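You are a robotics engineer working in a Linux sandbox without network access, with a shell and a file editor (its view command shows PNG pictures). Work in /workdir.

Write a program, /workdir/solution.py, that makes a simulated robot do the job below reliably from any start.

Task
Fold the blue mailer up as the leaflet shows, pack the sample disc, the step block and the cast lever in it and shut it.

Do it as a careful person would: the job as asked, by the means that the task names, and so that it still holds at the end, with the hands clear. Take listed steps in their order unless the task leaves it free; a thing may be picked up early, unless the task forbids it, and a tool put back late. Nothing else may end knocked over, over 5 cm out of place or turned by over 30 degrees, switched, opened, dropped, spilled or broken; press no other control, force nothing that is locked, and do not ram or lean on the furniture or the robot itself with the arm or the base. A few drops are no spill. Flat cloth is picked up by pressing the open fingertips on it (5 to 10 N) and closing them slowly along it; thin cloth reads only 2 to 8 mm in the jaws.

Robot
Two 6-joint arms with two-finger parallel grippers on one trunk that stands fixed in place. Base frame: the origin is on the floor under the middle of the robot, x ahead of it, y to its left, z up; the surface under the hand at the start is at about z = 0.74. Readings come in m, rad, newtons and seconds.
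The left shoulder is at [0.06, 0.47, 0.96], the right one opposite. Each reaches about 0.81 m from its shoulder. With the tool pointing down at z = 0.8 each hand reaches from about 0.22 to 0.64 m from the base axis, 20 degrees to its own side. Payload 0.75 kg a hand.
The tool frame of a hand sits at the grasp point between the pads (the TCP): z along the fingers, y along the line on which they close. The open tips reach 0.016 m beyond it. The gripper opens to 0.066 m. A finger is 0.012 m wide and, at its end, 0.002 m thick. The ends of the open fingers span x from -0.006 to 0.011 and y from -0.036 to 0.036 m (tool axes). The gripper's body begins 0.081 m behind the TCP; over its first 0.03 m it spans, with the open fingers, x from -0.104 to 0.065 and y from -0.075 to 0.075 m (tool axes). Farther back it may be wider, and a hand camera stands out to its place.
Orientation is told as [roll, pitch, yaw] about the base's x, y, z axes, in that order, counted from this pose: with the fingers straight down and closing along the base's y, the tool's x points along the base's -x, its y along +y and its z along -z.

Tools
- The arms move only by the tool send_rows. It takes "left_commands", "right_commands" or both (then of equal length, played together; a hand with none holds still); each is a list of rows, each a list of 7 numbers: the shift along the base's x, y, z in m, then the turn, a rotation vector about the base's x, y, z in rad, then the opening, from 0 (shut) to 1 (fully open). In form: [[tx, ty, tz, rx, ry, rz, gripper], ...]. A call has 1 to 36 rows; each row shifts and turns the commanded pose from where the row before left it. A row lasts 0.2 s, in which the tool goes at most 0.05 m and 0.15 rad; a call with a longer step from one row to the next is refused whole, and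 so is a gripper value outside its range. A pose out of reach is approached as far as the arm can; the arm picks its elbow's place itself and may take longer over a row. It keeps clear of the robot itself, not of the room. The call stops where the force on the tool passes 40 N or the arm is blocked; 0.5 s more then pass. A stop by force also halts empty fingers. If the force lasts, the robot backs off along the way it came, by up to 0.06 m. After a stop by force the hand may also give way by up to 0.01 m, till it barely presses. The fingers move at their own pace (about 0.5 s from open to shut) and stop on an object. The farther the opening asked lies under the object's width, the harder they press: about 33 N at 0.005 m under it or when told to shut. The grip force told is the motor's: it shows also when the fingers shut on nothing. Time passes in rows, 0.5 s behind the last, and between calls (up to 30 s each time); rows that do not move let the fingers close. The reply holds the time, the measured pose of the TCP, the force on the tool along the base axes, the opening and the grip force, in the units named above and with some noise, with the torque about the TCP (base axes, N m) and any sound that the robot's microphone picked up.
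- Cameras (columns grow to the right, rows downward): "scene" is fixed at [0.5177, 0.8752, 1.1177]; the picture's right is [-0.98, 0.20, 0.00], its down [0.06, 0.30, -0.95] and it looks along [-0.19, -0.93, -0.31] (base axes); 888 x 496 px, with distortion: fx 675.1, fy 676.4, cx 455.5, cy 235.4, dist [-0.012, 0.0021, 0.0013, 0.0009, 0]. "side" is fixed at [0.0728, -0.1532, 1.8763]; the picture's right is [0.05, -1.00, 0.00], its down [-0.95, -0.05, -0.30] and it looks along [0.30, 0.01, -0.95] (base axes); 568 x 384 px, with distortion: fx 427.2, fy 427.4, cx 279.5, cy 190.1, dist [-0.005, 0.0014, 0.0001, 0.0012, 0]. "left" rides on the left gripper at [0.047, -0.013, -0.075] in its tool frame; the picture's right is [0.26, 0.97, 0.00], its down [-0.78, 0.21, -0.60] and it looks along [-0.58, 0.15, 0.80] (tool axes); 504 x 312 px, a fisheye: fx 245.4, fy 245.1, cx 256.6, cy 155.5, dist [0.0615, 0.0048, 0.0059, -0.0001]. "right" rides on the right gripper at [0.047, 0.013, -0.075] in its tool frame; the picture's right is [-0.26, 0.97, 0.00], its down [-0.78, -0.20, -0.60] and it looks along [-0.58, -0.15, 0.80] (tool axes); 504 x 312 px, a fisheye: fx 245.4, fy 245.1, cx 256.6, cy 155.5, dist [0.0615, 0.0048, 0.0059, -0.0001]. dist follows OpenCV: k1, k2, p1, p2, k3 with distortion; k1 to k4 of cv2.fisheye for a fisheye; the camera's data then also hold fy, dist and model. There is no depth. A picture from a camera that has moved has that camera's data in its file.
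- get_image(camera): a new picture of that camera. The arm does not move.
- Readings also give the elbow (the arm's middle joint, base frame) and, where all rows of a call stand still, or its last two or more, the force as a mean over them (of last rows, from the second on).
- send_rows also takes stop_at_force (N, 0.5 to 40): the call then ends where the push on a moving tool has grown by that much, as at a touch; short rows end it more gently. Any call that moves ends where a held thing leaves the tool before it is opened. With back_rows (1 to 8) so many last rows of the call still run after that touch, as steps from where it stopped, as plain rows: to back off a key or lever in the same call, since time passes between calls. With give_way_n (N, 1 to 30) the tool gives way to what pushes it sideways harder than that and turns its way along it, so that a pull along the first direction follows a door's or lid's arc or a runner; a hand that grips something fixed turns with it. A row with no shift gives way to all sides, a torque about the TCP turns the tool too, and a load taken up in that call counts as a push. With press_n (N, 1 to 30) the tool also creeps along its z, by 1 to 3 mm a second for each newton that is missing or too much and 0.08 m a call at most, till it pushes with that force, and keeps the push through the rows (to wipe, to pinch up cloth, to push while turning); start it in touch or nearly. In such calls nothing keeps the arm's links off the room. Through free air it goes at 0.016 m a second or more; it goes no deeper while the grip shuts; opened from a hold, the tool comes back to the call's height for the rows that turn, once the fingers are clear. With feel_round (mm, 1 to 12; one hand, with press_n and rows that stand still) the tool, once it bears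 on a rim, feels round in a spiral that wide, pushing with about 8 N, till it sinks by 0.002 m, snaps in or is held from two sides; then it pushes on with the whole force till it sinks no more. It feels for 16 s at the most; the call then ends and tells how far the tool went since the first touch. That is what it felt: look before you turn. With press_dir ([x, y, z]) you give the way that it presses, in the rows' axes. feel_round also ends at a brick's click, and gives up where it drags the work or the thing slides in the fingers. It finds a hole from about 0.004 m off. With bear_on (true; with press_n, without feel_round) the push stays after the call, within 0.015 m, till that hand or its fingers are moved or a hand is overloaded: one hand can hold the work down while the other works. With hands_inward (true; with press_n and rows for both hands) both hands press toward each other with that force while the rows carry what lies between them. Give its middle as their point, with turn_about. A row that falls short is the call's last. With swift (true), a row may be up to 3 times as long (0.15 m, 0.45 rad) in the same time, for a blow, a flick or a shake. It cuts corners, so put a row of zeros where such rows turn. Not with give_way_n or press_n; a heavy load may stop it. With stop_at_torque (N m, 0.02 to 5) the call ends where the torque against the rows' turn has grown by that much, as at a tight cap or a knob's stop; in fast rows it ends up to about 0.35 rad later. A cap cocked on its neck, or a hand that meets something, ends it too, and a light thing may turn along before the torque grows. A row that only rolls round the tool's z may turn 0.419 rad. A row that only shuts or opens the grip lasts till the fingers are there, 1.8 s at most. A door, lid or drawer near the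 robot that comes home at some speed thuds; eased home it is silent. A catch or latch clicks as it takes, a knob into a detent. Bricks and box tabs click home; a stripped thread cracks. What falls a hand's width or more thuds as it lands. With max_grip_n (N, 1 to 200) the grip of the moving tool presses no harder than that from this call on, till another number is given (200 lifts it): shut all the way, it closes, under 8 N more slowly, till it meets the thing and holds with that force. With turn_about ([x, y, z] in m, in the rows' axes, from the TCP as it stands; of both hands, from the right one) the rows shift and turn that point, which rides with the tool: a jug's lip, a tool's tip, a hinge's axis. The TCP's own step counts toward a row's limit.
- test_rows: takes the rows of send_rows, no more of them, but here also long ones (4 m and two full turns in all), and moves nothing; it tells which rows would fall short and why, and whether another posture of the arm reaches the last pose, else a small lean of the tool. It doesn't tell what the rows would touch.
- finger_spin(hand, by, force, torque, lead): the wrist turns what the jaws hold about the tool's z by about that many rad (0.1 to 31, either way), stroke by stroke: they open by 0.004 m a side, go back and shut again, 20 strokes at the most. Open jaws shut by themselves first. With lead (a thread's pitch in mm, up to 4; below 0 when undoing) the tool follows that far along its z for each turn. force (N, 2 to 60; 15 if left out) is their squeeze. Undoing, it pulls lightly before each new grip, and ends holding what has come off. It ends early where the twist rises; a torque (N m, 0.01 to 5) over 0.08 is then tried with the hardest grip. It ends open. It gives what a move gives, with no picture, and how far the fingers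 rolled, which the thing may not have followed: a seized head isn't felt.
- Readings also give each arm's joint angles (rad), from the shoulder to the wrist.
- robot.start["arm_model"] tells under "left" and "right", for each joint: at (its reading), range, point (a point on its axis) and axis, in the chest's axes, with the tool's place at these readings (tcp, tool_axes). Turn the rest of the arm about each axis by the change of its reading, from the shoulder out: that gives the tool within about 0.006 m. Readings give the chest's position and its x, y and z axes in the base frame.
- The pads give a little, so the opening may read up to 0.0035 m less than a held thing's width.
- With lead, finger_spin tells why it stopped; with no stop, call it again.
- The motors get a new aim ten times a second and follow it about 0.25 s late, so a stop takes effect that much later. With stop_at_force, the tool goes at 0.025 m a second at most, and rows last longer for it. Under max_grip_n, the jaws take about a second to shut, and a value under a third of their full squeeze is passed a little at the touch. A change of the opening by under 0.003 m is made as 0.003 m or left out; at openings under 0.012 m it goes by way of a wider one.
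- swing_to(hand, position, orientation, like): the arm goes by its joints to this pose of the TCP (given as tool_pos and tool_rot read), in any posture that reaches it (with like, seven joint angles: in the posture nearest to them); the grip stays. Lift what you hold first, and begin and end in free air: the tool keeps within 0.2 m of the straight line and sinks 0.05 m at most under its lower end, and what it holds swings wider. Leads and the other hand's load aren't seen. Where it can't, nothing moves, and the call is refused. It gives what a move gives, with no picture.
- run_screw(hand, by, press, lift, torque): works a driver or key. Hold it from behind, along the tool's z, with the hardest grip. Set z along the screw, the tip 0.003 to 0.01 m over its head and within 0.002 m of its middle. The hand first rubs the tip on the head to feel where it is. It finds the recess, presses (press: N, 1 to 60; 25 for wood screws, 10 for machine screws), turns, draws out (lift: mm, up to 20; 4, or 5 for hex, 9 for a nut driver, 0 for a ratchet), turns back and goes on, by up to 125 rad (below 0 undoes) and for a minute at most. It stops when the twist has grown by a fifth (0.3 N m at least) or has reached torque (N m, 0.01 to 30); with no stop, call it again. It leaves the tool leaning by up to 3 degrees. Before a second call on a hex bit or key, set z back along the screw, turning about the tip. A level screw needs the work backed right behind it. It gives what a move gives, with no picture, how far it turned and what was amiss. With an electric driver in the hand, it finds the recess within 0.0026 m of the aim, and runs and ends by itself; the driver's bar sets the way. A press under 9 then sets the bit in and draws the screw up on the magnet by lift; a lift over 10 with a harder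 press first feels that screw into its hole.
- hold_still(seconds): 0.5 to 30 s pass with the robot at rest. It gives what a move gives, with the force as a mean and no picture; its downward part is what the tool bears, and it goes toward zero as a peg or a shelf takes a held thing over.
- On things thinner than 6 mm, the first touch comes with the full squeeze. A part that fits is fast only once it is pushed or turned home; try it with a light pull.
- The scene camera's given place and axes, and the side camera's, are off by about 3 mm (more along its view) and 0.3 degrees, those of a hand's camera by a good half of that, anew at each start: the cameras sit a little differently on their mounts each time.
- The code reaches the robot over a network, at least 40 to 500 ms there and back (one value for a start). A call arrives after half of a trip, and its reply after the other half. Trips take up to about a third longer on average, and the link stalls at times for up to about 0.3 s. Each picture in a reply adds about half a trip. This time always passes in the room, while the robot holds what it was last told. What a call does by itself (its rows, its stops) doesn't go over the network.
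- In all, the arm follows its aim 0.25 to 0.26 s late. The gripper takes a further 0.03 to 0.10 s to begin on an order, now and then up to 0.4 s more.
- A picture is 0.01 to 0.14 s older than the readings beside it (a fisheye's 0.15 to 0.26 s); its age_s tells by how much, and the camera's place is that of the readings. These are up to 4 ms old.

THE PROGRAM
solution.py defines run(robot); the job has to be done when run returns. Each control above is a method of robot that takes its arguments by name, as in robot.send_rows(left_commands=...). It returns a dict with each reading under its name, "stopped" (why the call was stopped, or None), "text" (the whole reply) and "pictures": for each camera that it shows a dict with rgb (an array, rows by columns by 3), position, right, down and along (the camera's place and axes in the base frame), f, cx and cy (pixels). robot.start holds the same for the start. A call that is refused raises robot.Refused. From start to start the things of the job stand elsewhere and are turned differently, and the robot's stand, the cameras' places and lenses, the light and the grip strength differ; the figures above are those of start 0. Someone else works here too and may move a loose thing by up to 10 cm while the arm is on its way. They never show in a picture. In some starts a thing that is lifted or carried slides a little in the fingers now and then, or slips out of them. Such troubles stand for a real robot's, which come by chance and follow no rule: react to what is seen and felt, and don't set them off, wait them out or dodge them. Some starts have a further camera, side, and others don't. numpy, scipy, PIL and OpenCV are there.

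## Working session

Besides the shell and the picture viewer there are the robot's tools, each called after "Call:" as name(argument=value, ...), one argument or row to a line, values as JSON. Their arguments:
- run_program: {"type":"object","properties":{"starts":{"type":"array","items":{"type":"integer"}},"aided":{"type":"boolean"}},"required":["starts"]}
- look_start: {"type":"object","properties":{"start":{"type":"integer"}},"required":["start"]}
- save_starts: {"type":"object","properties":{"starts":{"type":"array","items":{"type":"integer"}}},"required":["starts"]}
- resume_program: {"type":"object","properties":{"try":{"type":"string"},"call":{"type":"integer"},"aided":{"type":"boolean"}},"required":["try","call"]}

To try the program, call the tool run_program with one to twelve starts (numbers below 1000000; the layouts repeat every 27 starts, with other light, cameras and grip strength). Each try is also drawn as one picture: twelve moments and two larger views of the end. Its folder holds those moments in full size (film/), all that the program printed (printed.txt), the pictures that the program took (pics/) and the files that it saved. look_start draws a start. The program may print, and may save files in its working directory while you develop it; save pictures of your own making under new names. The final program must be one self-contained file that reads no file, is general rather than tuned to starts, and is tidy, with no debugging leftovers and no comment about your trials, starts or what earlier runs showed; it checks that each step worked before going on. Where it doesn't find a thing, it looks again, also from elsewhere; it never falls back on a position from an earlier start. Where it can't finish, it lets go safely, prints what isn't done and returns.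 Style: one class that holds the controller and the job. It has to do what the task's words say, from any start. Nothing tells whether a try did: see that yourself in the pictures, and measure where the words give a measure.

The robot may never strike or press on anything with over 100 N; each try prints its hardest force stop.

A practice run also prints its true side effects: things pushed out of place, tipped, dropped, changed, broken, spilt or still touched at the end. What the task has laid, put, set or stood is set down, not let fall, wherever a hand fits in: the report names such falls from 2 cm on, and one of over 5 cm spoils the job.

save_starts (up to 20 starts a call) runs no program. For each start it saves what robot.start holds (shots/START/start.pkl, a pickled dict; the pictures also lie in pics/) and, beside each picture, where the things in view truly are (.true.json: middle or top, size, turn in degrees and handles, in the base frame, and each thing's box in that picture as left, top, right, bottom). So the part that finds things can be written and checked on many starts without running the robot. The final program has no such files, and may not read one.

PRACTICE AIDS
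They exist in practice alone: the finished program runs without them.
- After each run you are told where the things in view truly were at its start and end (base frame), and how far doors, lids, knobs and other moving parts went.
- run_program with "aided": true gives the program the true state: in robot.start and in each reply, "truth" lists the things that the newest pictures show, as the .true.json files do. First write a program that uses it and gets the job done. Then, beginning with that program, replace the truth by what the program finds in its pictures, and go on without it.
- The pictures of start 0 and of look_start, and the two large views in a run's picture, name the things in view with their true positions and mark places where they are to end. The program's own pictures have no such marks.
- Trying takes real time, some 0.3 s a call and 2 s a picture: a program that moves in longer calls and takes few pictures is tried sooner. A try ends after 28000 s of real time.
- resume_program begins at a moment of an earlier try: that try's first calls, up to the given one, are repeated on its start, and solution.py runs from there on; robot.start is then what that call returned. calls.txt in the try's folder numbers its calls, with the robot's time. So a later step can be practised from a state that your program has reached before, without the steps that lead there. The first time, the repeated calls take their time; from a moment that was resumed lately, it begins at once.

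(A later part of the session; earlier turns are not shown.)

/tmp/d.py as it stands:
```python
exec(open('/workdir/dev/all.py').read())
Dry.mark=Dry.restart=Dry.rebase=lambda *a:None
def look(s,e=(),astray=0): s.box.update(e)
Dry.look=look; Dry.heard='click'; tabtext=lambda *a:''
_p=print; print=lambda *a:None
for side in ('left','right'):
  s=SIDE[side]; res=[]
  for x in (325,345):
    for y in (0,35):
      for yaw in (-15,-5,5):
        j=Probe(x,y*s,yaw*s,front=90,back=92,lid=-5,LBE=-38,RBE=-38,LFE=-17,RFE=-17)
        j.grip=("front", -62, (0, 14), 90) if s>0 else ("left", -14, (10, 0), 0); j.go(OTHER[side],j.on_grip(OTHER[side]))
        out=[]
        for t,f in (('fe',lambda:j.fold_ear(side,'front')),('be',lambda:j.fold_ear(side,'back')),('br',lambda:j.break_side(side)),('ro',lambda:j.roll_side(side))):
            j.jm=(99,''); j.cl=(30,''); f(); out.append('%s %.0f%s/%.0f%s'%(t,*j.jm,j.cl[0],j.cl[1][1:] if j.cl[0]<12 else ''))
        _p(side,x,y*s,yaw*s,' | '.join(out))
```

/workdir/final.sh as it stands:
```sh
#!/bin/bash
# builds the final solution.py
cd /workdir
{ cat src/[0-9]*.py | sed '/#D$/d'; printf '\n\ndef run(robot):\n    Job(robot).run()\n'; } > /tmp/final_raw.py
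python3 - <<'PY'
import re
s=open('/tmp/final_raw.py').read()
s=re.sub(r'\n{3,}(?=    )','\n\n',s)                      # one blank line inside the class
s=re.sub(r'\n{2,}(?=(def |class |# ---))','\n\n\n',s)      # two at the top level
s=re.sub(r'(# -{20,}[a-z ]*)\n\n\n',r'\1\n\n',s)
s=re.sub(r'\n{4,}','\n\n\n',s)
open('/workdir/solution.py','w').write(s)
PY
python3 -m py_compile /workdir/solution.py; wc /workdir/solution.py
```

Call:
run_program(
  starts=[5,1000,1021,1017,150,10],
  aided=true,
)

```text
start 5: the program ran to its end; ended at 388 s after 217 calls; force stops 0; side effects: none; picture: runs/110_start5/film.png
truly, at the start (base frame, m): blue mailer middle [0.252, -0.059, 0.741], turned -108.0 degrees; sample disc middle [0.588, 0.117, 0.748], turned -151.0 degrees; blue mailer inside top [0.256, -0.06, 0.743], turned -108.0 degrees; step block middle [0.39, 0.221, 0.748], turned 66.0 degrees; cast lever middle [0.37, -0.346, 0.748], turned 21.0 degrees; blue mailer right lid wing middle [0.4, -0.224, 0.741], turned to 0.0 degrees (shut 90.0, open 0.0); blue mailer lid middle [0.434, -0.117, 0.741], turned to -0.0 degrees (shut 90.0, open 0.0); blue mailer right back ear middle [0.305, -0.204, 0.741], turned to 0.0 degrees (shut 90.0, open 0.0); blue mailer back wall middle [0.344, -0.088, 0.741], turned to -0.0 degrees (shut 90.0, open 0.0); blue mailer tuck flap middle [0.52, -0.144, 0.741], turned to -0.0 degrees (shut 90.0, open 0.0); blue mailer left inner wall middle [0.315, 0.139, 0.741], turned to 0.0 degrees (shut 90.0, open 0.0); blue mailer left wall top middle [0.304, 0.104, 0.741], turned to 0.0 degrees (shut 90.0, open 0.0); blue mailer right outer wall middle [0.212, -0.186, 0.741], turned to 0.0 degrees (shut 90.0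, open 0.0); blue mailer left outer wall middle [0.293, 0.068, 0.741], turned to 0.0 degrees (shut 90.0, open 0.0); blue mailer left lid wing middle [0.468, -0.009, 0.741], turned to 0.0 degrees (shut 90.0, open 0.0); blue mailer right wall top middle [0.2, -0.222, 0.741], turned to 0.0 degrees (shut 90.0, open 0.0)
truly, at the end (base frame, m): blue mailer middle [0.386, 0.049, 0.741], turned -9.0 degrees; sample disc middle [0.332, 0.437, 0.748], turned 29.0 degrees; blue mailer inside top [0.387, 0.053, 0.743], turned -9.0 degrees; step block middle [0.432, 0.435, 0.748], turned 0.0 degrees; cast lever middle [0.431, -0.443, 0.748], turned 0.0 degrees; blue mailer left lid wing middle [0.304, 0.255, 0.742], turned to 0.2 degrees (shut 90.0, open 0.0); blue mailer tuck flap middle [0.429, 0.326, 0.742], turned to 0.0 degrees (shut 90.0, open 0.0); blue mailer lid middle [0.415, 0.237, 0.742], turned to -0.0 degrees (shut 90.0, open 0.0); blue mailer left back ear middle [0.279, 0.161, 0.742], turned to 0.3 degrees (shut 90.0, open 0.0); blue mailer back wall middle [0.401, 0.144, 0.742], turned to 0.0 degrees (shut 90.0, open 0.0); blue mailer right lid wing middle [0.527, 0.22, 0.742], turned to 0.2 degrees (shut 90.0, open 0.0); leaflet middle [0.653, -0.439, 0.873], turned -91.0 degrees; blue mailer left outer wall middle [0.254, 0.069, 0.742], turned to 0.0 degrees (shut 90.0, open 0.0); blue mailer left wall top middle [0.217, 0.075, 0.742], turned to 0.2 degrees (shut 90.0, open 0.0); blue mailer right back ear middle [0.522, 0.123, 0.742], turned to 0.3 degrees (shut 90.0, open 0.0); blue mailer left inner wall middle [0.18, 0.081, 0.742], turned to 0.0 degrees (shut 90.0, open 0.0)
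truly, parts that move: blue mailer right lid wing turns from 90 (shut) to 0 (open) degrees: 0 at the start, 0 to 0.2 on the way, 0.2 at the end; blue mailer lid turns from 90 (shut) to 0 (open) degrees: -0 at the start, -0 to -0 on the way, -0 at the end; blue mailer right back ear turns from 90 (shut) to 0 (open) degrees: 0 at the start, 0 to 0.3 on the way, 0.3 at the end; blue mailer back wall turns from 90 (shut) to 0 (open) degrees: -0 at the start, -0 to -0 on the way, 0 at the end; blue mailer tuck flap turns from 90 (shut) to 0 (open) degrees: -0 at the start, -0 to -0 on the way, 0 at the end; blue mailer left inner wall turns from 90 (shut) to 0 (open) degrees: 0 at the start, 0 to 0 on the way, 0 at the end; blue mailer left wall top turns from 90 (shut) to 0 (open) degrees: 0 at the start, 0 to 0.4 on the way, 0.2 at the end; blue mailer right outer wall turns from 90 (shut) to 0 (open) degrees: 0 at the start, 0 to 0.2 on the way, 0 at the end

start 1000: the program ran to its end; ended at 324 s after 206 calls; force stops 0; side effects: none; picture: runs/110_start1000/film.png
truly, at the start (base frame, m): blue mailer middle [0.299, -0.071, 0.741], turned -57.0 degrees; sample disc middle [0.287, 0.283, 0.748], turned 29.0 degrees; blue mailer inside top [0.302, -0.069, 0.743], turned -57.0 degrees; step block middle [0.617, 0.078, 0.748], turned -27.0 degrees; cast lever middle [0.459, -0.33, 0.748], turned 64.0 degrees; blue mailer right wall top middle [0.393, -0.214, 0.741], turned to 0.0 degrees (shut 90.0, open 0.0); blue mailer right outer wall middle [0.372, -0.182, 0.741], turned to 0.0 degrees (shut 90.0, open 0.0); blue mailer right inner wall middle [0.413, -0.245, 0.741], turned to 0.0 degrees (shut 90.0, open 0.0); blue mailer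 right front ear middle [0.287, -0.226, 0.741], turned to -0.0 degrees (shut 90.0, open 0.0); blue mailer right back ear middle [0.445, -0.121, 0.741], turned to 0.0 degrees (shut 90.0, open 0.0); blue mailer left back ear middle [0.31, 0.083, 0.741], turned to 0.0 degrees (shut 90.0, open 0.0); blue mailer left lid wing middle [0.396, 0.128, 0.741], turned to 0.0 degrees (shut 90.0, open 0.0); blue mailer front wall middle [0.219, -0.124, 0.741], turned to 0.0 degrees (shut 90.0, open 0.0); blue mailer left outer wall middle [0.226, 0.04, 0.741], turned to 0.0 degrees (shut 90.0, open 0.0); blue mailer left wall top middle [0.205, 0.071, 0.741], turned to 0.0 degrees (shut 90.0, open 0.0); blue mailer back wall middle [0.379, -0.018, 0.741], turned to -0.0 degrees (shut 90.0, open 0.0)
truly, at the end (base frame, m): blue mailer middle [0.373, 0.045, 0.742], turned -10.0 degrees; sample disc middle [0.423, 0.446, 0.748], turned 29.0 degrees; blue mailer inside top [0.374, 0.049, 0.743], turned -10.0 degrees; step block middle [0.326, 0.445, 0.748], turned 0.0 degrees; cast lever middle [0.436, -0.436, 0.748], turned 179.0 degrees; blue mailer left lid wing middle [0.295, 0.253, 0.742], turned to 0.1 degrees (shut 90.0, open 0.0); blue mailer tuck flap middle [0.422, 0.322, 0.742], turned to 0.0 degrees (shut 90.0, open 0.0); blue mailer lid middle [0.406, 0.233, 0.741], turned to -0.0 degrees (shut 90.0, open 0.0); blue mailer left back ear middle [0.269, 0.16, 0.742], turned to 0.1 degrees (shut 90.0, open 0.0); blue mailer back wall middle [0.39, 0.14, 0.741], turned to 0.0 degrees (shut 90.0, open 0.0); blue mailer right lid wing middle [0.517, 0.214, 0.742], turned to 0.3 degrees (shut 90.0, open 0.0); blue mailer left outer wall middle [0.242, 0.068, 0.742], turned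 to 0.0 degrees (shut 90.0, open 0.0); blue mailer right back ear middle [0.51, 0.117, 0.742], turned to 0.3 degrees (shut 90.0, open 0.0); blue mailer right front ear middle [0.474, -0.05, 0.776], turned to -39.9 degrees (shut 90.0, open 0.0); blue mailer left wall top middle [0.205, 0.075, 0.742], turned to -0.0 degrees (shut 90.0, open 0.0); blue mailer front wall middle [0.363, -0.012, 0.776], turned to 95.0 degrees (shut 90.0, open 0.0)
truly, parts that move: blue mailer right wall top turns from 90 (shut) to 0 (open) degrees: 0 at the start, 0 to 0.2 on the way, 0.2 at the end; blue mailer right outer wall turns from 90 (shut) to 0 (open) degrees: 0 at the start, 0 to 0.5 on the way, -0 at the end; blue mailer right inner wall turns from 90 (shut) to 0 (open) degrees: 0 at the start, 0 to 0 on the way, 0 at the end; blue mailer right front ear turns from 90 (shut) to 0 (open) degrees: -0 at the start, -70.5 to 0.2 on the way, -39.9 at the end; blue mailer right back ear turns from 90 (shut) to 0 (open) degrees: 0 at the start, 0 to 0.4 on the way, 0.3 at the end; blue mailer left back ear turns from 90 (shut) to 0 (open) degrees: 0 at the start, 0 to 0.1 on the way, 0.1 at the end; blue mailer left lid wing turns from 90 (shut) to 0 (open) degrees: 0 at the start, 0 to 0.1 on the way, 0.1 at the end; blue mailer front wall turns from 90 (shut) to 0 (open) degrees: 0 at the start, 0 to 158.8 on the way, 95 at the end

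start 1021: the program ran to its end; ended at 333 s after 192 calls; force stops 0; side effects: none; picture: runs/110_start1021/film.png
truly, at the start (base frame, m): blue mailer middle [0.249, 0.016, 0.741], turned -105.0 degrees; sample disc middle [0.426, 0.287, 0.748], turned 23.0 degrees; blue mailer inside top [0.253, 0.015, 0.743], turned -105.0 degrees; step block middle [0.477, 0.386, 0.748], turned -9.0 degrees; cast lever middle [0.452, -0.203, 0.748], turned 61.0 degrees; blue mailer back wall middle [0.342, -0.009, 0.741], turned to -0.0 degrees (shut 90.0, open 0.0); blue mailer right back ear middle [0.308, -0.127, 0.741], turned to 0.0 degrees (shut 90.0, open 0.0); blue mailer lid middle [0.433, -0.034, 0.741], turned to -0.0 degrees (shut 90.0, open 0.0); blue mailer right lid wing middle [0.404, -0.143, 0.741], turned to 0.0 degrees (shut 90.0, open 0.0); blue mailer right outer wall middle [0.214, -0.113, 0.741], turned to 0.0 degrees (shut 90.0, open 0.0); blue mailer left back ear middle [0.372, 0.11, 0.741], turned to 0.0 degrees (shut 90.0, open 0.0); blue mailer tuck flap middle [0.52, -0.057, 0.741], turned to -0.0 degrees (shut 90.0, open 0.0); blue mailer left lid wing middle [0.462, 0.075, 0.741], turned to 0.0 degrees (shut 90.0, open 0.0); blue mailer right wall top middle [0.204, -0.149, 0.741], turned to 0.0 degrees (shut 90.0, open 0.0); blue mailer left inner wall middle [0.303, 0.217, 0.741], turned to 0.0 degrees (shut 90.0, open 0.0); blue mailer left wall top middle [0.293, 0.181, 0.741], turned to 0.0 degrees (shut 90.0, open 0.0)
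truly, at the end (base frame, m): blue mailer middle [0.37, 0.038, 0.741], turned -8.0 degrees; sample disc middle [0.323, 0.442, 0.748], turned -82.0 degrees; blue mailer inside top [0.371, 0.042, 0.743], turned -8.0 degrees; step block middle [0.424, 0.443, 0.748], turned 1.0 degrees; cast lever middle [0.433, -0.437, 0.748], turned -179.0 degrees; blue mailer tuck flap middle [0.41, 0.316, 0.742], turned to 0.0 degrees (shut 90.0, open 0.0); blue mailer left lid wing middle [0.285, 0.242, 0.742], turned to 0.1 degrees (shut 90.0, open 0.0); blue mailer lid middle [0.397, 0.226, 0.742], turned to 0.0 degrees (shut 90.0, open 0.0); blue mailer left back ear middle [0.262, 0.149, 0.742], turned to 0.1 degrees (shut 90.0, open 0.0); blue mailer back wall middle [0.384, 0.133, 0.741], turned to -0.0 degrees (shut 90.0, open 0.0); blue mailer right lid wing middle [0.509, 0.211, 0.742], turned to 0.2 degrees (shut 90.0, open 0.0); leaflet middle [0.644, -0.321, 0.873], turned -92.0 degrees; blue mailer right back ear middle [0.505, 0.114, 0.742], turned to 0.2 degrees (shut 90.0, open 0.0); blue mailer right front ear middle [0.474, -0.054, 0.776], turned to -42.2 degrees (shut 90.0, open 0.0); blue mailer front wall middle [0.362, -0.02, 0.776], turned to 95.7 degrees (shut 90.0, open 0.0); blue mailer left outer wall middle [0.239, 0.056, 0.742], turned to 0.0 degrees (shut 90.0, open 0.0)
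truly, parts that move: blue mailer back wall turns from 90 (shut) to 0 (open) degrees: -0 at the start, -0 to -0 on the way, -0 at the end; blue mailer right back ear turns from 90 (shut) to 0 (open) degrees: 0 at the start, 0 to 0.2 on the way, 0.2 at the end; blue mailer lid turns from 90 (shut) to 0 (open) degrees: -0 at the start, -0 to 0.1 on the way, 0 at the end; blue mailer right lid wing turns from 90 (shut) to 0 (open) degrees: 0 at the start, 0 to 0.2 on the way, 0.2 at the end; blue mailer right outer wall turns from 90 (shut) to 0 (open) degrees: 0 at the start, 0 to 0 on the way, -0 at the end; blue mailer left back ear turns from 90 (shut) to 0 (open) degrees: 0 at the start, 0 to 0.1 on the way, 0.1 at the end; blue mailer tuck flap turns from 90 (shut) to 0 (open) degrees: -0 at the start, -0 to -0 on the way, 0 at the end; blue mailer left lid wing turns from 90 (shut) to 0 (open) degrees: 0 at the start, 0 to 0.1 on the way, 0.1 at the end

start 1017: the program ran to its end; ended at 326 s after 201 calls; force stops 0; side effects: none; picture: runs/110_start1017/film.png
truly, at the start (base frame, m): blue mailer middle [0.246, -0.04, 0.741], turned -83.0 degrees; sample disc middle [0.382, 0.257, 0.748], turned 67.0 degrees; blue mailer inside top [0.25, -0.039, 0.743], turned -83.0 degrees; step block middle [0.394, 0.407, 0.748], turned -105.0 degrees; cast lever middle [0.532, -0.318, 0.748], turned 172.0 degrees; blue mailer back wall middle [0.342, -0.028, 0.741], turned to -0.0 degrees (shut 90.0, open 0.0); blue mailer right back ear middle [0.355, -0.15, 0.741], turned to 0.0 degrees (shut 90.0, open 0.0); blue mailer right outer wall middle [0.263, -0.172, 0.741], turned to 0.0 degrees (shut 90.0, open 0.0); blue mailer lid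 middle [0.435, -0.017, 0.741], turned to -0.0 degrees (shut 90.0, open 0.0); blue mailer right lid wing middle [0.45, -0.129, 0.741], turned to 0.0 degrees (shut 90.0, open 0.0); blue mailer right wall top middle [0.267, -0.209, 0.741], turned to 0.0 degrees (shut 90.0, open 0.0); blue mailer right inner wall middle [0.272, -0.246, 0.741], turned to 0.0 degrees (shut 90.0, open 0.0); blue mailer left back ear middle [0.325, 0.093, 0.741], turned to 0.0 degrees (shut 90.0, open 0.0); blue mailer front wall middle [0.151, -0.052, 0.741], turned to 0.0 degrees (shut 90.0, open 0.0); blue mailer right front ear middle [0.167, -0.173, 0.741], turned to -0.0 degrees (shut 90.0, open 0.0); blue mailer left lid wing middle [0.422, 0.095, 0.741], turned to 0.0 degrees (shut 90.0, open 0.0)
truly, at the end (base frame, m): blue mailer middle [0.369, 0.049, 0.742], turned -6.0 degrees; sample disc middle [0.319, 0.439, 0.748], turned -24.0 degrees; blue mailer inside top [0.37, 0.053, 0.743], turned -6.0 degrees; step block middle [0.422, 0.442, 0.748], turned -1.0 degrees; cast lever middle [0.429, -0.438, 0.748], turned -3.0 degrees; blue mailer tuck flap middle [0.399, 0.329, 0.741], turned to 0.0 degrees (shut 90.0, open 0.0); blue mailer left lid wing middle [0.277, 0.251, 0.742], turned to 0.1 degrees (shut 90.0, open 0.0); blue mailer lid middle [0.389, 0.239, 0.741], turned to 0.0 degrees (shut 90.0, open 0.0); blue mailer left back ear middle [0.257, 0.156, 0.742], turned to 0.2 degrees (shut 90.0, open 0.0); blue mailer back wall middle [0.379, 0.145, 0.742], turned to -0.0 degrees (shut 90.0, open 0.0); blue mailer right lid wing middle [0.501, 0.227, 0.742], turned to 0.2 degrees (shut 90.0, open 0.0); blue mailer right back ear middle [0.501, 0.131, 0.742], turned to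 0.2 degrees (shut 90.0, open 0.0); blue mailer left outer wall middle [0.237, 0.063, 0.742], turned to 0.0 degrees (shut 90.0, open 0.0); blue mailer left wall top middle [0.199, 0.067, 0.742], turned to -0.0 degrees (shut 90.0, open 0.0); blue mailer front wall middle [0.363, -0.009, 0.776], turned to 95.2 degrees (shut 90.0, open 0.0); blue mailer left inner wall middle [0.162, 0.071, 0.742], turned to -0.0 degrees (shut 90.0, open 0.0)
truly, parts that move: blue mailer back wall turns from 90 (shut) to 0 (open) degrees: -0 at the start, -0 to -0 on the way, -0 at the end; blue mailer right back ear turns from 90 (shut) to 0 (open) degrees: 0 at the start, 0 to 0.2 on the way, 0.2 at the end; blue mailer right outer wall turns from 90 (shut) to 0 (open) degrees: 0 at the start, 0 to 0 on the way, 0 at the end; blue mailer lid turns from 90 (shut) to 0 (open) degrees: -0 at the start, -0 to -0 on the way, 0 at the end; blue mailer right lid wing turns from 90 (shut) to 0 (open) degrees: 0 at the start, 0 to 0.2 on the way, 0.2 at the end; blue mailer right wall top turns from 90 (shut) to 0 (open) degrees: 0 at the start, 0 to 0.3 on the way, 0.2 at the end; blue mailer right inner wall turns from 90 (shut) to 0 (open) degrees: 0 at the start, 0 to 0 on the way, -0 at the end; blue mailer left back ear turns from 90 (shut) to 0 (open) degrees: 0 at the start, 0 to 0.2 on the way, 0.2 at the end

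start 150: the program ran to its end; ended at 330 s after 172 calls; force stops 0; side effects: none; picture: runs/110_start150/film.png
truly, at the start (base frame, m): blue mailer middle [0.305, 0.068, 0.741], turned -83.0 degrees; sample disc middle [0.418, 0.257, 0.748], turned -85.0 degrees; blue mailer inside top [0.309, 0.069, 0.743], turned -83.0 degrees; step block middle [0.345, 0.446, 0.748], turned 37.0 degrees; cast lever middle [0.445, -0.285, 0.748], turned -106.0 degrees; blue mailer left back ear middle [0.384, 0.202, 0.741], turned to 0.0 degrees (shut 90.0, open 0.0); blue mailer left inner wall middle [0.279, 0.274, 0.741], turned to 0.0 degrees (shut 90.0, open 0.0); blue mailer left wall top middle [0.284, 0.238, 0.741], turned to 0.0 degrees (shut 90.0, open 0.0); blue mailer left lid wing middle [0.48, 0.204, 0.741], turned to 0.0 degrees (shut 90.0, open 0.0); blue mailer left outer wall middle [0.288, 0.2, 0.741], turned to 0.0 degrees (shut 90.0, open 0.0); blue mailer right outer wall middle [0.322, -0.064, 0.741], turned to 0.0 degrees (shut 90.0, open 0.0); blue mailer right back ear middle [0.415, -0.042, 0.741], turned to 0.0 degrees (shut 90.0, open 0.0); blue mailer right wall top middle [0.327, -0.101, 0.741], turned to 0.0 degrees (shut 90.0, open 0.0); blue mailer right inner wall middle [0.332, -0.138, 0.741], turned to 0.0 degrees (shut 90.0, open 0.0); blue mailer back wall middle [0.401, 0.08, 0.741], turned to -0.0 degrees (shut 90.0, open 0.0); blue mailer right front ear middle [0.227, -0.066, 0.741], turned to -0.0 degrees (shut 90.0, open 0.0)
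truly, at the end (base frame, m): blue mailer middle [0.377, 0.052, 0.741], turned -7.0 degrees; sample disc middle [0.526, 0.44, 0.748], turned 169.0 degrees; blue mailer inside top [0.377, 0.056, 0.743], turned -7.0 degrees; step block middle [0.345, 0.446, 0.748], turned 37.0 degrees; cast lever middle [0.429, -0.436, 0.748], turned -1.0 degrees; blue mailer tuck flap middle [0.412, 0.331, 0.742], turned to 0.0 degrees (shut 90.0, open 0.0); blue mailer left lid wing middle [0.289, 0.255, 0.742], turned to 0.2 degrees (shut 90.0, open 0.0); blue mailer lid middle [0.4, 0.241, 0.742], turned to 0.0 degrees (shut 90.0, open 0.0); blue mailer left back ear middle [0.267, 0.161, 0.742], turned to 0.2 degrees (shut 90.0, open 0.0); blue mailer back wall middle [0.389, 0.147, 0.741], turned to 0.0 degrees (shut 90.0, open 0.0); blue mailer right lid wing middle [0.512, 0.227, 0.742], turned to 0.2 degrees (shut 90.0, open 0.0); blue mailer right back ear middle [0.51, 0.131, 0.742], turned to 0.1 degrees (shut 90.0, open 0.0); blue mailer left outer wall middle [0.245, 0.069, 0.742], turned to 0.0 degrees (shut 90.0, open 0.0); blue mailer left wall top middle [0.207, 0.073, 0.742], turned to -0.0 degrees (shut 90.0, open 0.0); blue mailer left inner wall middle [0.17, 0.078, 0.742], turned to -0.0 degrees (shut 90.0, open 0.0); leaflet middle [0.693, -0.304, 0.873], turned -93.0 degrees
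truly, parts that move: blue mailer left back ear turns from 90 (shut) to 0 (open) degrees: 0 at the start, 0 to 0.2 on the way, 0.2 at the end; blue mailer left inner wall turns from 90 (shut) to 0 (open) degrees: 0 at the start, 0 to 0 on the way, -0 at the end; blue mailer left wall top turns from 90 (shut) to 0 (open) degrees: 0 at the start, 0 to 0 on the way, -0 at the end; blue mailer left lid wing turns from 90 (shut) to 0 (open) degrees: 0 at the start, 0 to 0.2 on the way, 0.2 at the end; blue mailer left outer wall turns from 90 (shut) to 0 (open) degrees: 0 at the start, 0 to 0.2 on the way, 0 at the end; blue mailer right outer wall turns from 90 (shut) to 0 (open) degrees: 0 at the start, 0 to 0.1 on the way, 0 at the end; blue mailer right back ear turns from 90 (shut) to 0 (open) degrees: 0 at the start, 0 to 0.1 on the way, 0.1 at the end; blue mailer right wall top turns from 90 (shut) to 0 (open) degrees: 0 at the start, 0 to 0.2 on the way, 0.2 at the end

start 10: the program ran to its end; ended at 390 s after 204 calls; force stops 0; side effects: none; picture: runs/110_start10/film.png
truly, at the start (base frame, m): blue mailer middle [0.344, 0.008, 0.741], turned -93.0 degrees; sample disc middle [0.569, 0.255, 0.748], turned -180.0 degrees; blue mailer inside top [0.348, 0.007, 0.743], turned -93.0 degrees; step block middle [0.594, 0.43, 0.748], turned 9.0 degrees; cast lever middle [0.533, -0.218, 0.748], turned -68.0 degrees; blue mailer right outer wall middle [0.338, -0.125, 0.741], turned to 0.0 degrees (shut 90.0, open 0.0); blue mailer right wall top middle [0.336, -0.163, 0.741], turned to 0.0 degrees (shut 90.0, open 0.0); blue mailer left inner wall middle [0.354, 0.215, 0.741], turned to 0.0 degrees (shut 90.0, open 0.0); blue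 mailer right back ear middle [0.433, -0.119, 0.741], turned to 0.0 degrees (shut 90.0, open 0.0); blue mailer right front ear middle [0.244, -0.11, 0.741], turned to -0.0 degrees (shut 90.0, open 0.0); blue mailer back wall middle [0.44, 0.003, 0.741], turned to -0.0 degrees (shut 90.0, open 0.0); blue mailer right inner wall middle [0.334, -0.2, 0.741], turned to 0.0 degrees (shut 90.0, open 0.0); blue mailer front wall middle [0.249, 0.012, 0.741], turned to 0.0 degrees (shut 90.0, open 0.0); blue mailer left wall top middle [0.352, 0.178, 0.741], turned to 0.0 degrees (shut 90.0, open 0.0); blue mailer left back ear middle [0.445, 0.125, 0.741], turned to 0.0 degrees (shut 90.0, open 0.0); blue mailer right lid wing middle [0.53, -0.114, 0.741], turned to 0.0 degrees (shut 90.0, open 0.0)
truly, at the end (base frame, m): blue mailer middle [0.379, 0.048, 0.742], turned -8.0 degrees; sample disc middle [0.323, 0.438, 0.748], turned -13.0 degrees; blue mailer inside top [0.379, 0.052, 0.743], turned -8.0 degrees; step block middle [0.425, 0.438, 0.748], turned -179.0 degrees; cast lever middle [0.429, -0.438, 0.748], turned 180.0 degrees; blue mailer left lid wing middle [0.294, 0.252, 0.742], turned to 0.2 degrees (shut 90.0, open 0.0); blue mailer tuck flap middle [0.418, 0.326, 0.742], turned to 0.0 degrees (shut 90.0, open 0.0); blue mailer lid middle [0.405, 0.236, 0.741], turned to 0.0 degrees (shut 90.0, open 0.0); blue mailer left back ear middle [0.271, 0.158, 0.742], turned to 0.2 degrees (shut 90.0, open 0.0); blue mailer back wall middle [0.392, 0.143, 0.742], turned to -0.0 degrees (shut 90.0, open 0.0); blue mailer right lid wing middle [0.517, 0.221, 0.742], turned to 0.1 degrees (shut 90.0, open 0.0); blue mailer left outer wall middle [0.247, 0.066,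 0.742], turned to 0.0 degrees (shut 90.0, open 0.0); blue mailer right back ear middle [0.513, 0.124, 0.742], turned to 0.3 degrees (shut 90.0, open 0.0); blue mailer left wall top middle [0.21, 0.071, 0.742], turned to -0.0 degrees (shut 90.0, open 0.0); blue mailer left inner wall middle [0.173, 0.077, 0.742], turned to -0.0 degrees (shut 90.0, open 0.0); blue mailer right front ear middle [0.483, -0.044, 0.776], turned to -41.2 degrees (shut 90.0, open 0.0)
truly, parts that move: blue mailer right outer wall turns from 90 (shut) to 0 (open) degrees: 0 at the start, 0 to 0.2 on the way, 0 at the end; blue mailer right wall top turns from 90 (shut) to 0 (open) degrees: 0 at the start, 0 to 0.2 on the way, 0.2 at the end; blue mailer left inner wall turns from 90 (shut) to 0 (open) degrees: 0 at the start, 0 to 0 on the way, -0 at the end; blue mailer right back ear turns from 90 (shut) to 0 (open) degrees: 0 at the start, 0 to 0.3 on the way, 0.3 at the end; blue mailer right front ear turns from 90 (shut) to 0 (open) degrees: -0 at the start, -72.5 to 0.2 on the way, -41.2 at the end; blue mailer back wall turns from 90 (shut) to 0 (open) degrees: -0 at the start, -0 to -0 on the way, -0 at the end; blue mailer right inner wall turns from 90 (shut) to 0 (open) degrees: 0 at the start, -0.1 to 0 on the way, -0.1 at the end; blue mailer front wall turns from 90 (shut) to 0 (open) degrees: 0 at the start, 0 to 159.4 on the way, 95.4 at the end
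```

```bash
cd /workdir && for s in 5 1000 1021 1017 150 10; do echo "=== $s"; grep -n -E "slip|lift|slid|bears|Trouble|trouble|stage|front" runs/110_start$s/log.txt | cut -c1-200 | tail -22; done
```

```text
=== 5
30:177 bears l at [18.6 28.5  1.9] err [-0.1 -0.  -0. ] F [ -4.2  -5.5 -15.8] w 0.0
32:182 bears l at [19.9 29.9  1.8] err [ 0. -0. -0.] F [ -2.8  -3.2 -16.2] w 0.0
34:191 slid r at [-101.6   33.7   20. ] err [-2.3 -3.3 -0.2] F [ 6.8  2.2 -1.2] w 66.1
35:   slip [ 1.3  8.7 -0.9]
36:192 lift r at [-71.5  40.3  65.3] err [-1.5  6.6 -5.8] F [ 19.3  -3.2 -12.4] w 66.1
37:192  TRUE (385,51,81.0) front=45 tilt 0
39:197 look (384,52,81.1) front=18 [413 0.97 x1] d(-1.2,2.1,0.1) 
42:208 max TRUE (386,50,81.0) front=160 LFE=-74 RFE=-74 tilt 0
43:215 look (384,52,81.2) front=98 LFE=-45 RFE=-45 [815 0.95 x1] d(-1.7,2.5,0.2) 
44:==== MARK raising the front wall 217 t 386.3
=== 1000
27:167 bears l at [18.5 28.7  2.9] err [-0.3 -0.4 -0.1] F [ -4.4  -4.3 -12.7] w 0.0
29:172 bears l at [18.5 28.8  3. ] err [-0.4 -0.5  0.1] F [ -3.3  -2.1 -17. ] w 0.0
31:180 slid r at [-101.5   41.1   19.7] err [-0.6  3.1  0.1] F [ 8.   3.3 -7.3] w 66.0
32:   slip [ 1.4 16.1 -1.2]
33:181 lift r at [-67.2  39.8  70.9] err [ 2.8 -1.3  0. ] F [10.2 -0.3 -4.4] w 66.0
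34:181  TRUE (373,46,80.0) front=52 tilt 0
36:186 look (374,42,79.8) front=21 [366 0.94 x1] d(0.7,-3.7,-0.2) 
39:197 max TRUE (373,46,80.0) front=159 LFE=-70 RFE=-70 tilt 0
40:204 look (374,41,79.8) front=97 LFE=-42 RFE=-42 [755 0.94 x1] d(0.9,-3.9,-0.2) 
41:==== MARK raising the front wall 206 t 323.8
=== 1021
25:155 bears l at [17.9 29.4  4.1] err [-0.1 -0.   0.1] F [ -2.5  -3.2 -13. ] w 0.0
27:160 bears l at [18.8 31.   4. ] err [ 0.  -0.  -0.1] F [ -3.6  -2.7 -18.1] w 0.0
29:166 slid r at [-104.    34.7   20.3] err [-2.6 -5.3  0.1] F [ 8.8  5.3 -3.8] w 66.0
30:   slip [-1.2  9.7 -0.6]
31:167 lift r at [-75.   33.5  69.8] err [-2.5 -1.2 -1.6] F [14.  -2.1 -8.7] w 66.0
32:167  TRUE (370,38,82.0) front=50 tilt 0
34:172 look (373,36,81.8) front=21 [402 0.95 x1] d(3.3,-1.9,-0.2) 
37:183 max TRUE (370,38,82.0) front=160 LFE=-74 RFE=-74 tilt 0
38:190 look (374,35,81.7) front=98 LFE=-44 RFE=-45 [815 0.97 x1] d(3.5,-3.0,-0.3) 
39:==== MARK raising the front wall 192 t 331.8
=== 1017
28:161 bears l at [18.3 26.7  3.2] err [-0.  -0.1 -0.1] F [ -2.4  -2.3 -14.3] w 0.0
30:166 bears l at [20.  28.3  3.1] err [ 0.  -0.  -0.1] F [ -1.5  -0.8 -21. ] w 0.0
32:175 slid r at [-103.3   30.2   20.2] err [-5.9 -9.   0.6] F [13.3  4.2 -9.5] w 66.0
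33:   slip [-0.4  5.2 -0.7]
34:176 lift r at [-70.7  28.3  72.6] err [ 1.  -1.9  1.3] F [11.  -0.2 -4. ] w 66.0
35:176  TRUE (369,49,84.0) front=54 tilt 0
37:181 look (378,47,84.2) front=22 [401 0.97 x1] d(9.2,-1.8,0.2) 
40:192 max TRUE (369,49,84.0) front=159 LFE=-72 RFE=-72 tilt 0
41:199 look (378,48,84.2) front=97 LFE=-42 RFE=-43 [812 0.97 x1] d(9.5,-0.9,0.2) 
42:==== MARK raising the front wall 201 t 325.1
=== 150
22:132 bears l at [20.4 27.4  3. ] err [-0.1 -0.1 -0.1] F [ -5.2  -5.9 -17.5] w 0.0
24:137 bears l at [21.3 28.   3. ] err [-0.1 -0.1  0. ] F [ -3.7  -3.6 -15.7] w 0.0
26:146 slid r at [-100.    40.7   19.6] err [-0.7  1.   0.3] F [ 9.2  3.9 -7.3] w 66.0
27:   slip [ 2.8 15.7 -1.3]
28:147 lift r at [-71.   36.8  68.2] err [-2.5 -3.8 -2.5] F [12.7 -1.9 -5.9] w 66.0
29:147  TRUE (376,54,83.0) front=49 tilt 0
31:152 look (379,51,82.7) front=20 [392 0.94 x1] d(3.5,-1.7,-0.3) 
34:163 max TRUE (376,53,83.0) front=159 LFE=-71 RFE=-71 tilt 0
35:170 look (380,50,82.9) front=96 LFE=-41 RFE=-42 [799 0.95 x1] d(3.1,-2.0,-0.1) 
36:==== MARK raising the front wall 172 t 328.6
=== 10
28:165 bears l at [18.4 27.   3.3] err [-0.2 -0.1 -0. ] F [ -4.1  -4.5 -13.2] w 0.0
30:170 bears l at [19.2 27.2  3.1] err [ 0.1 -0.   0. ] F [  0.6  -0.7 -16.4] w 0.0
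32:178 slid r at [-99.4  37.   20.3] err [ 0.7 -1.6  0.4] F [11.6  4.3 -6.4] w 65.9
33:   slip [ 3.5 12.  -0.6]
34:179 lift r at [-71.2  33.3  68.6] err [-3.4 -3.8 -2.8] F [13.4 -2.3 -6.9] w 65.9
35:179  TRUE (379,49,82.0) front=49 tilt 0
37:184 look (382,48,81.9) front=20 [399 0.96 x1] d(2.5,-0.0,-0.1) 
40:195 max TRUE (379,48,82.0) front=159 LFE=-72 RFE=-72 tilt 0
41:202 look (382,47,81.9) front=96 LFE=-42 RFE=-43 [740 0.96 x1] d(2.5,-0.5,-0.1) 
42:==== MARK raising the front wall 204 t 387.9
```

```bash
cd /workdir && rm -rf src_bak8 && cp -r src src_bak8 && ./final.sh && python3 /tmp/c.py; cp solution.py /tmp/final_v2.py
```

```text
 1581  9827 80805 /workdir/solution.py
undefined set()
undefined attrs set()
long lines []
['                print(f"{name}: {trouble}")', '            print("Not done: " + ", ".join(stage[0] for stage in stages))']
```

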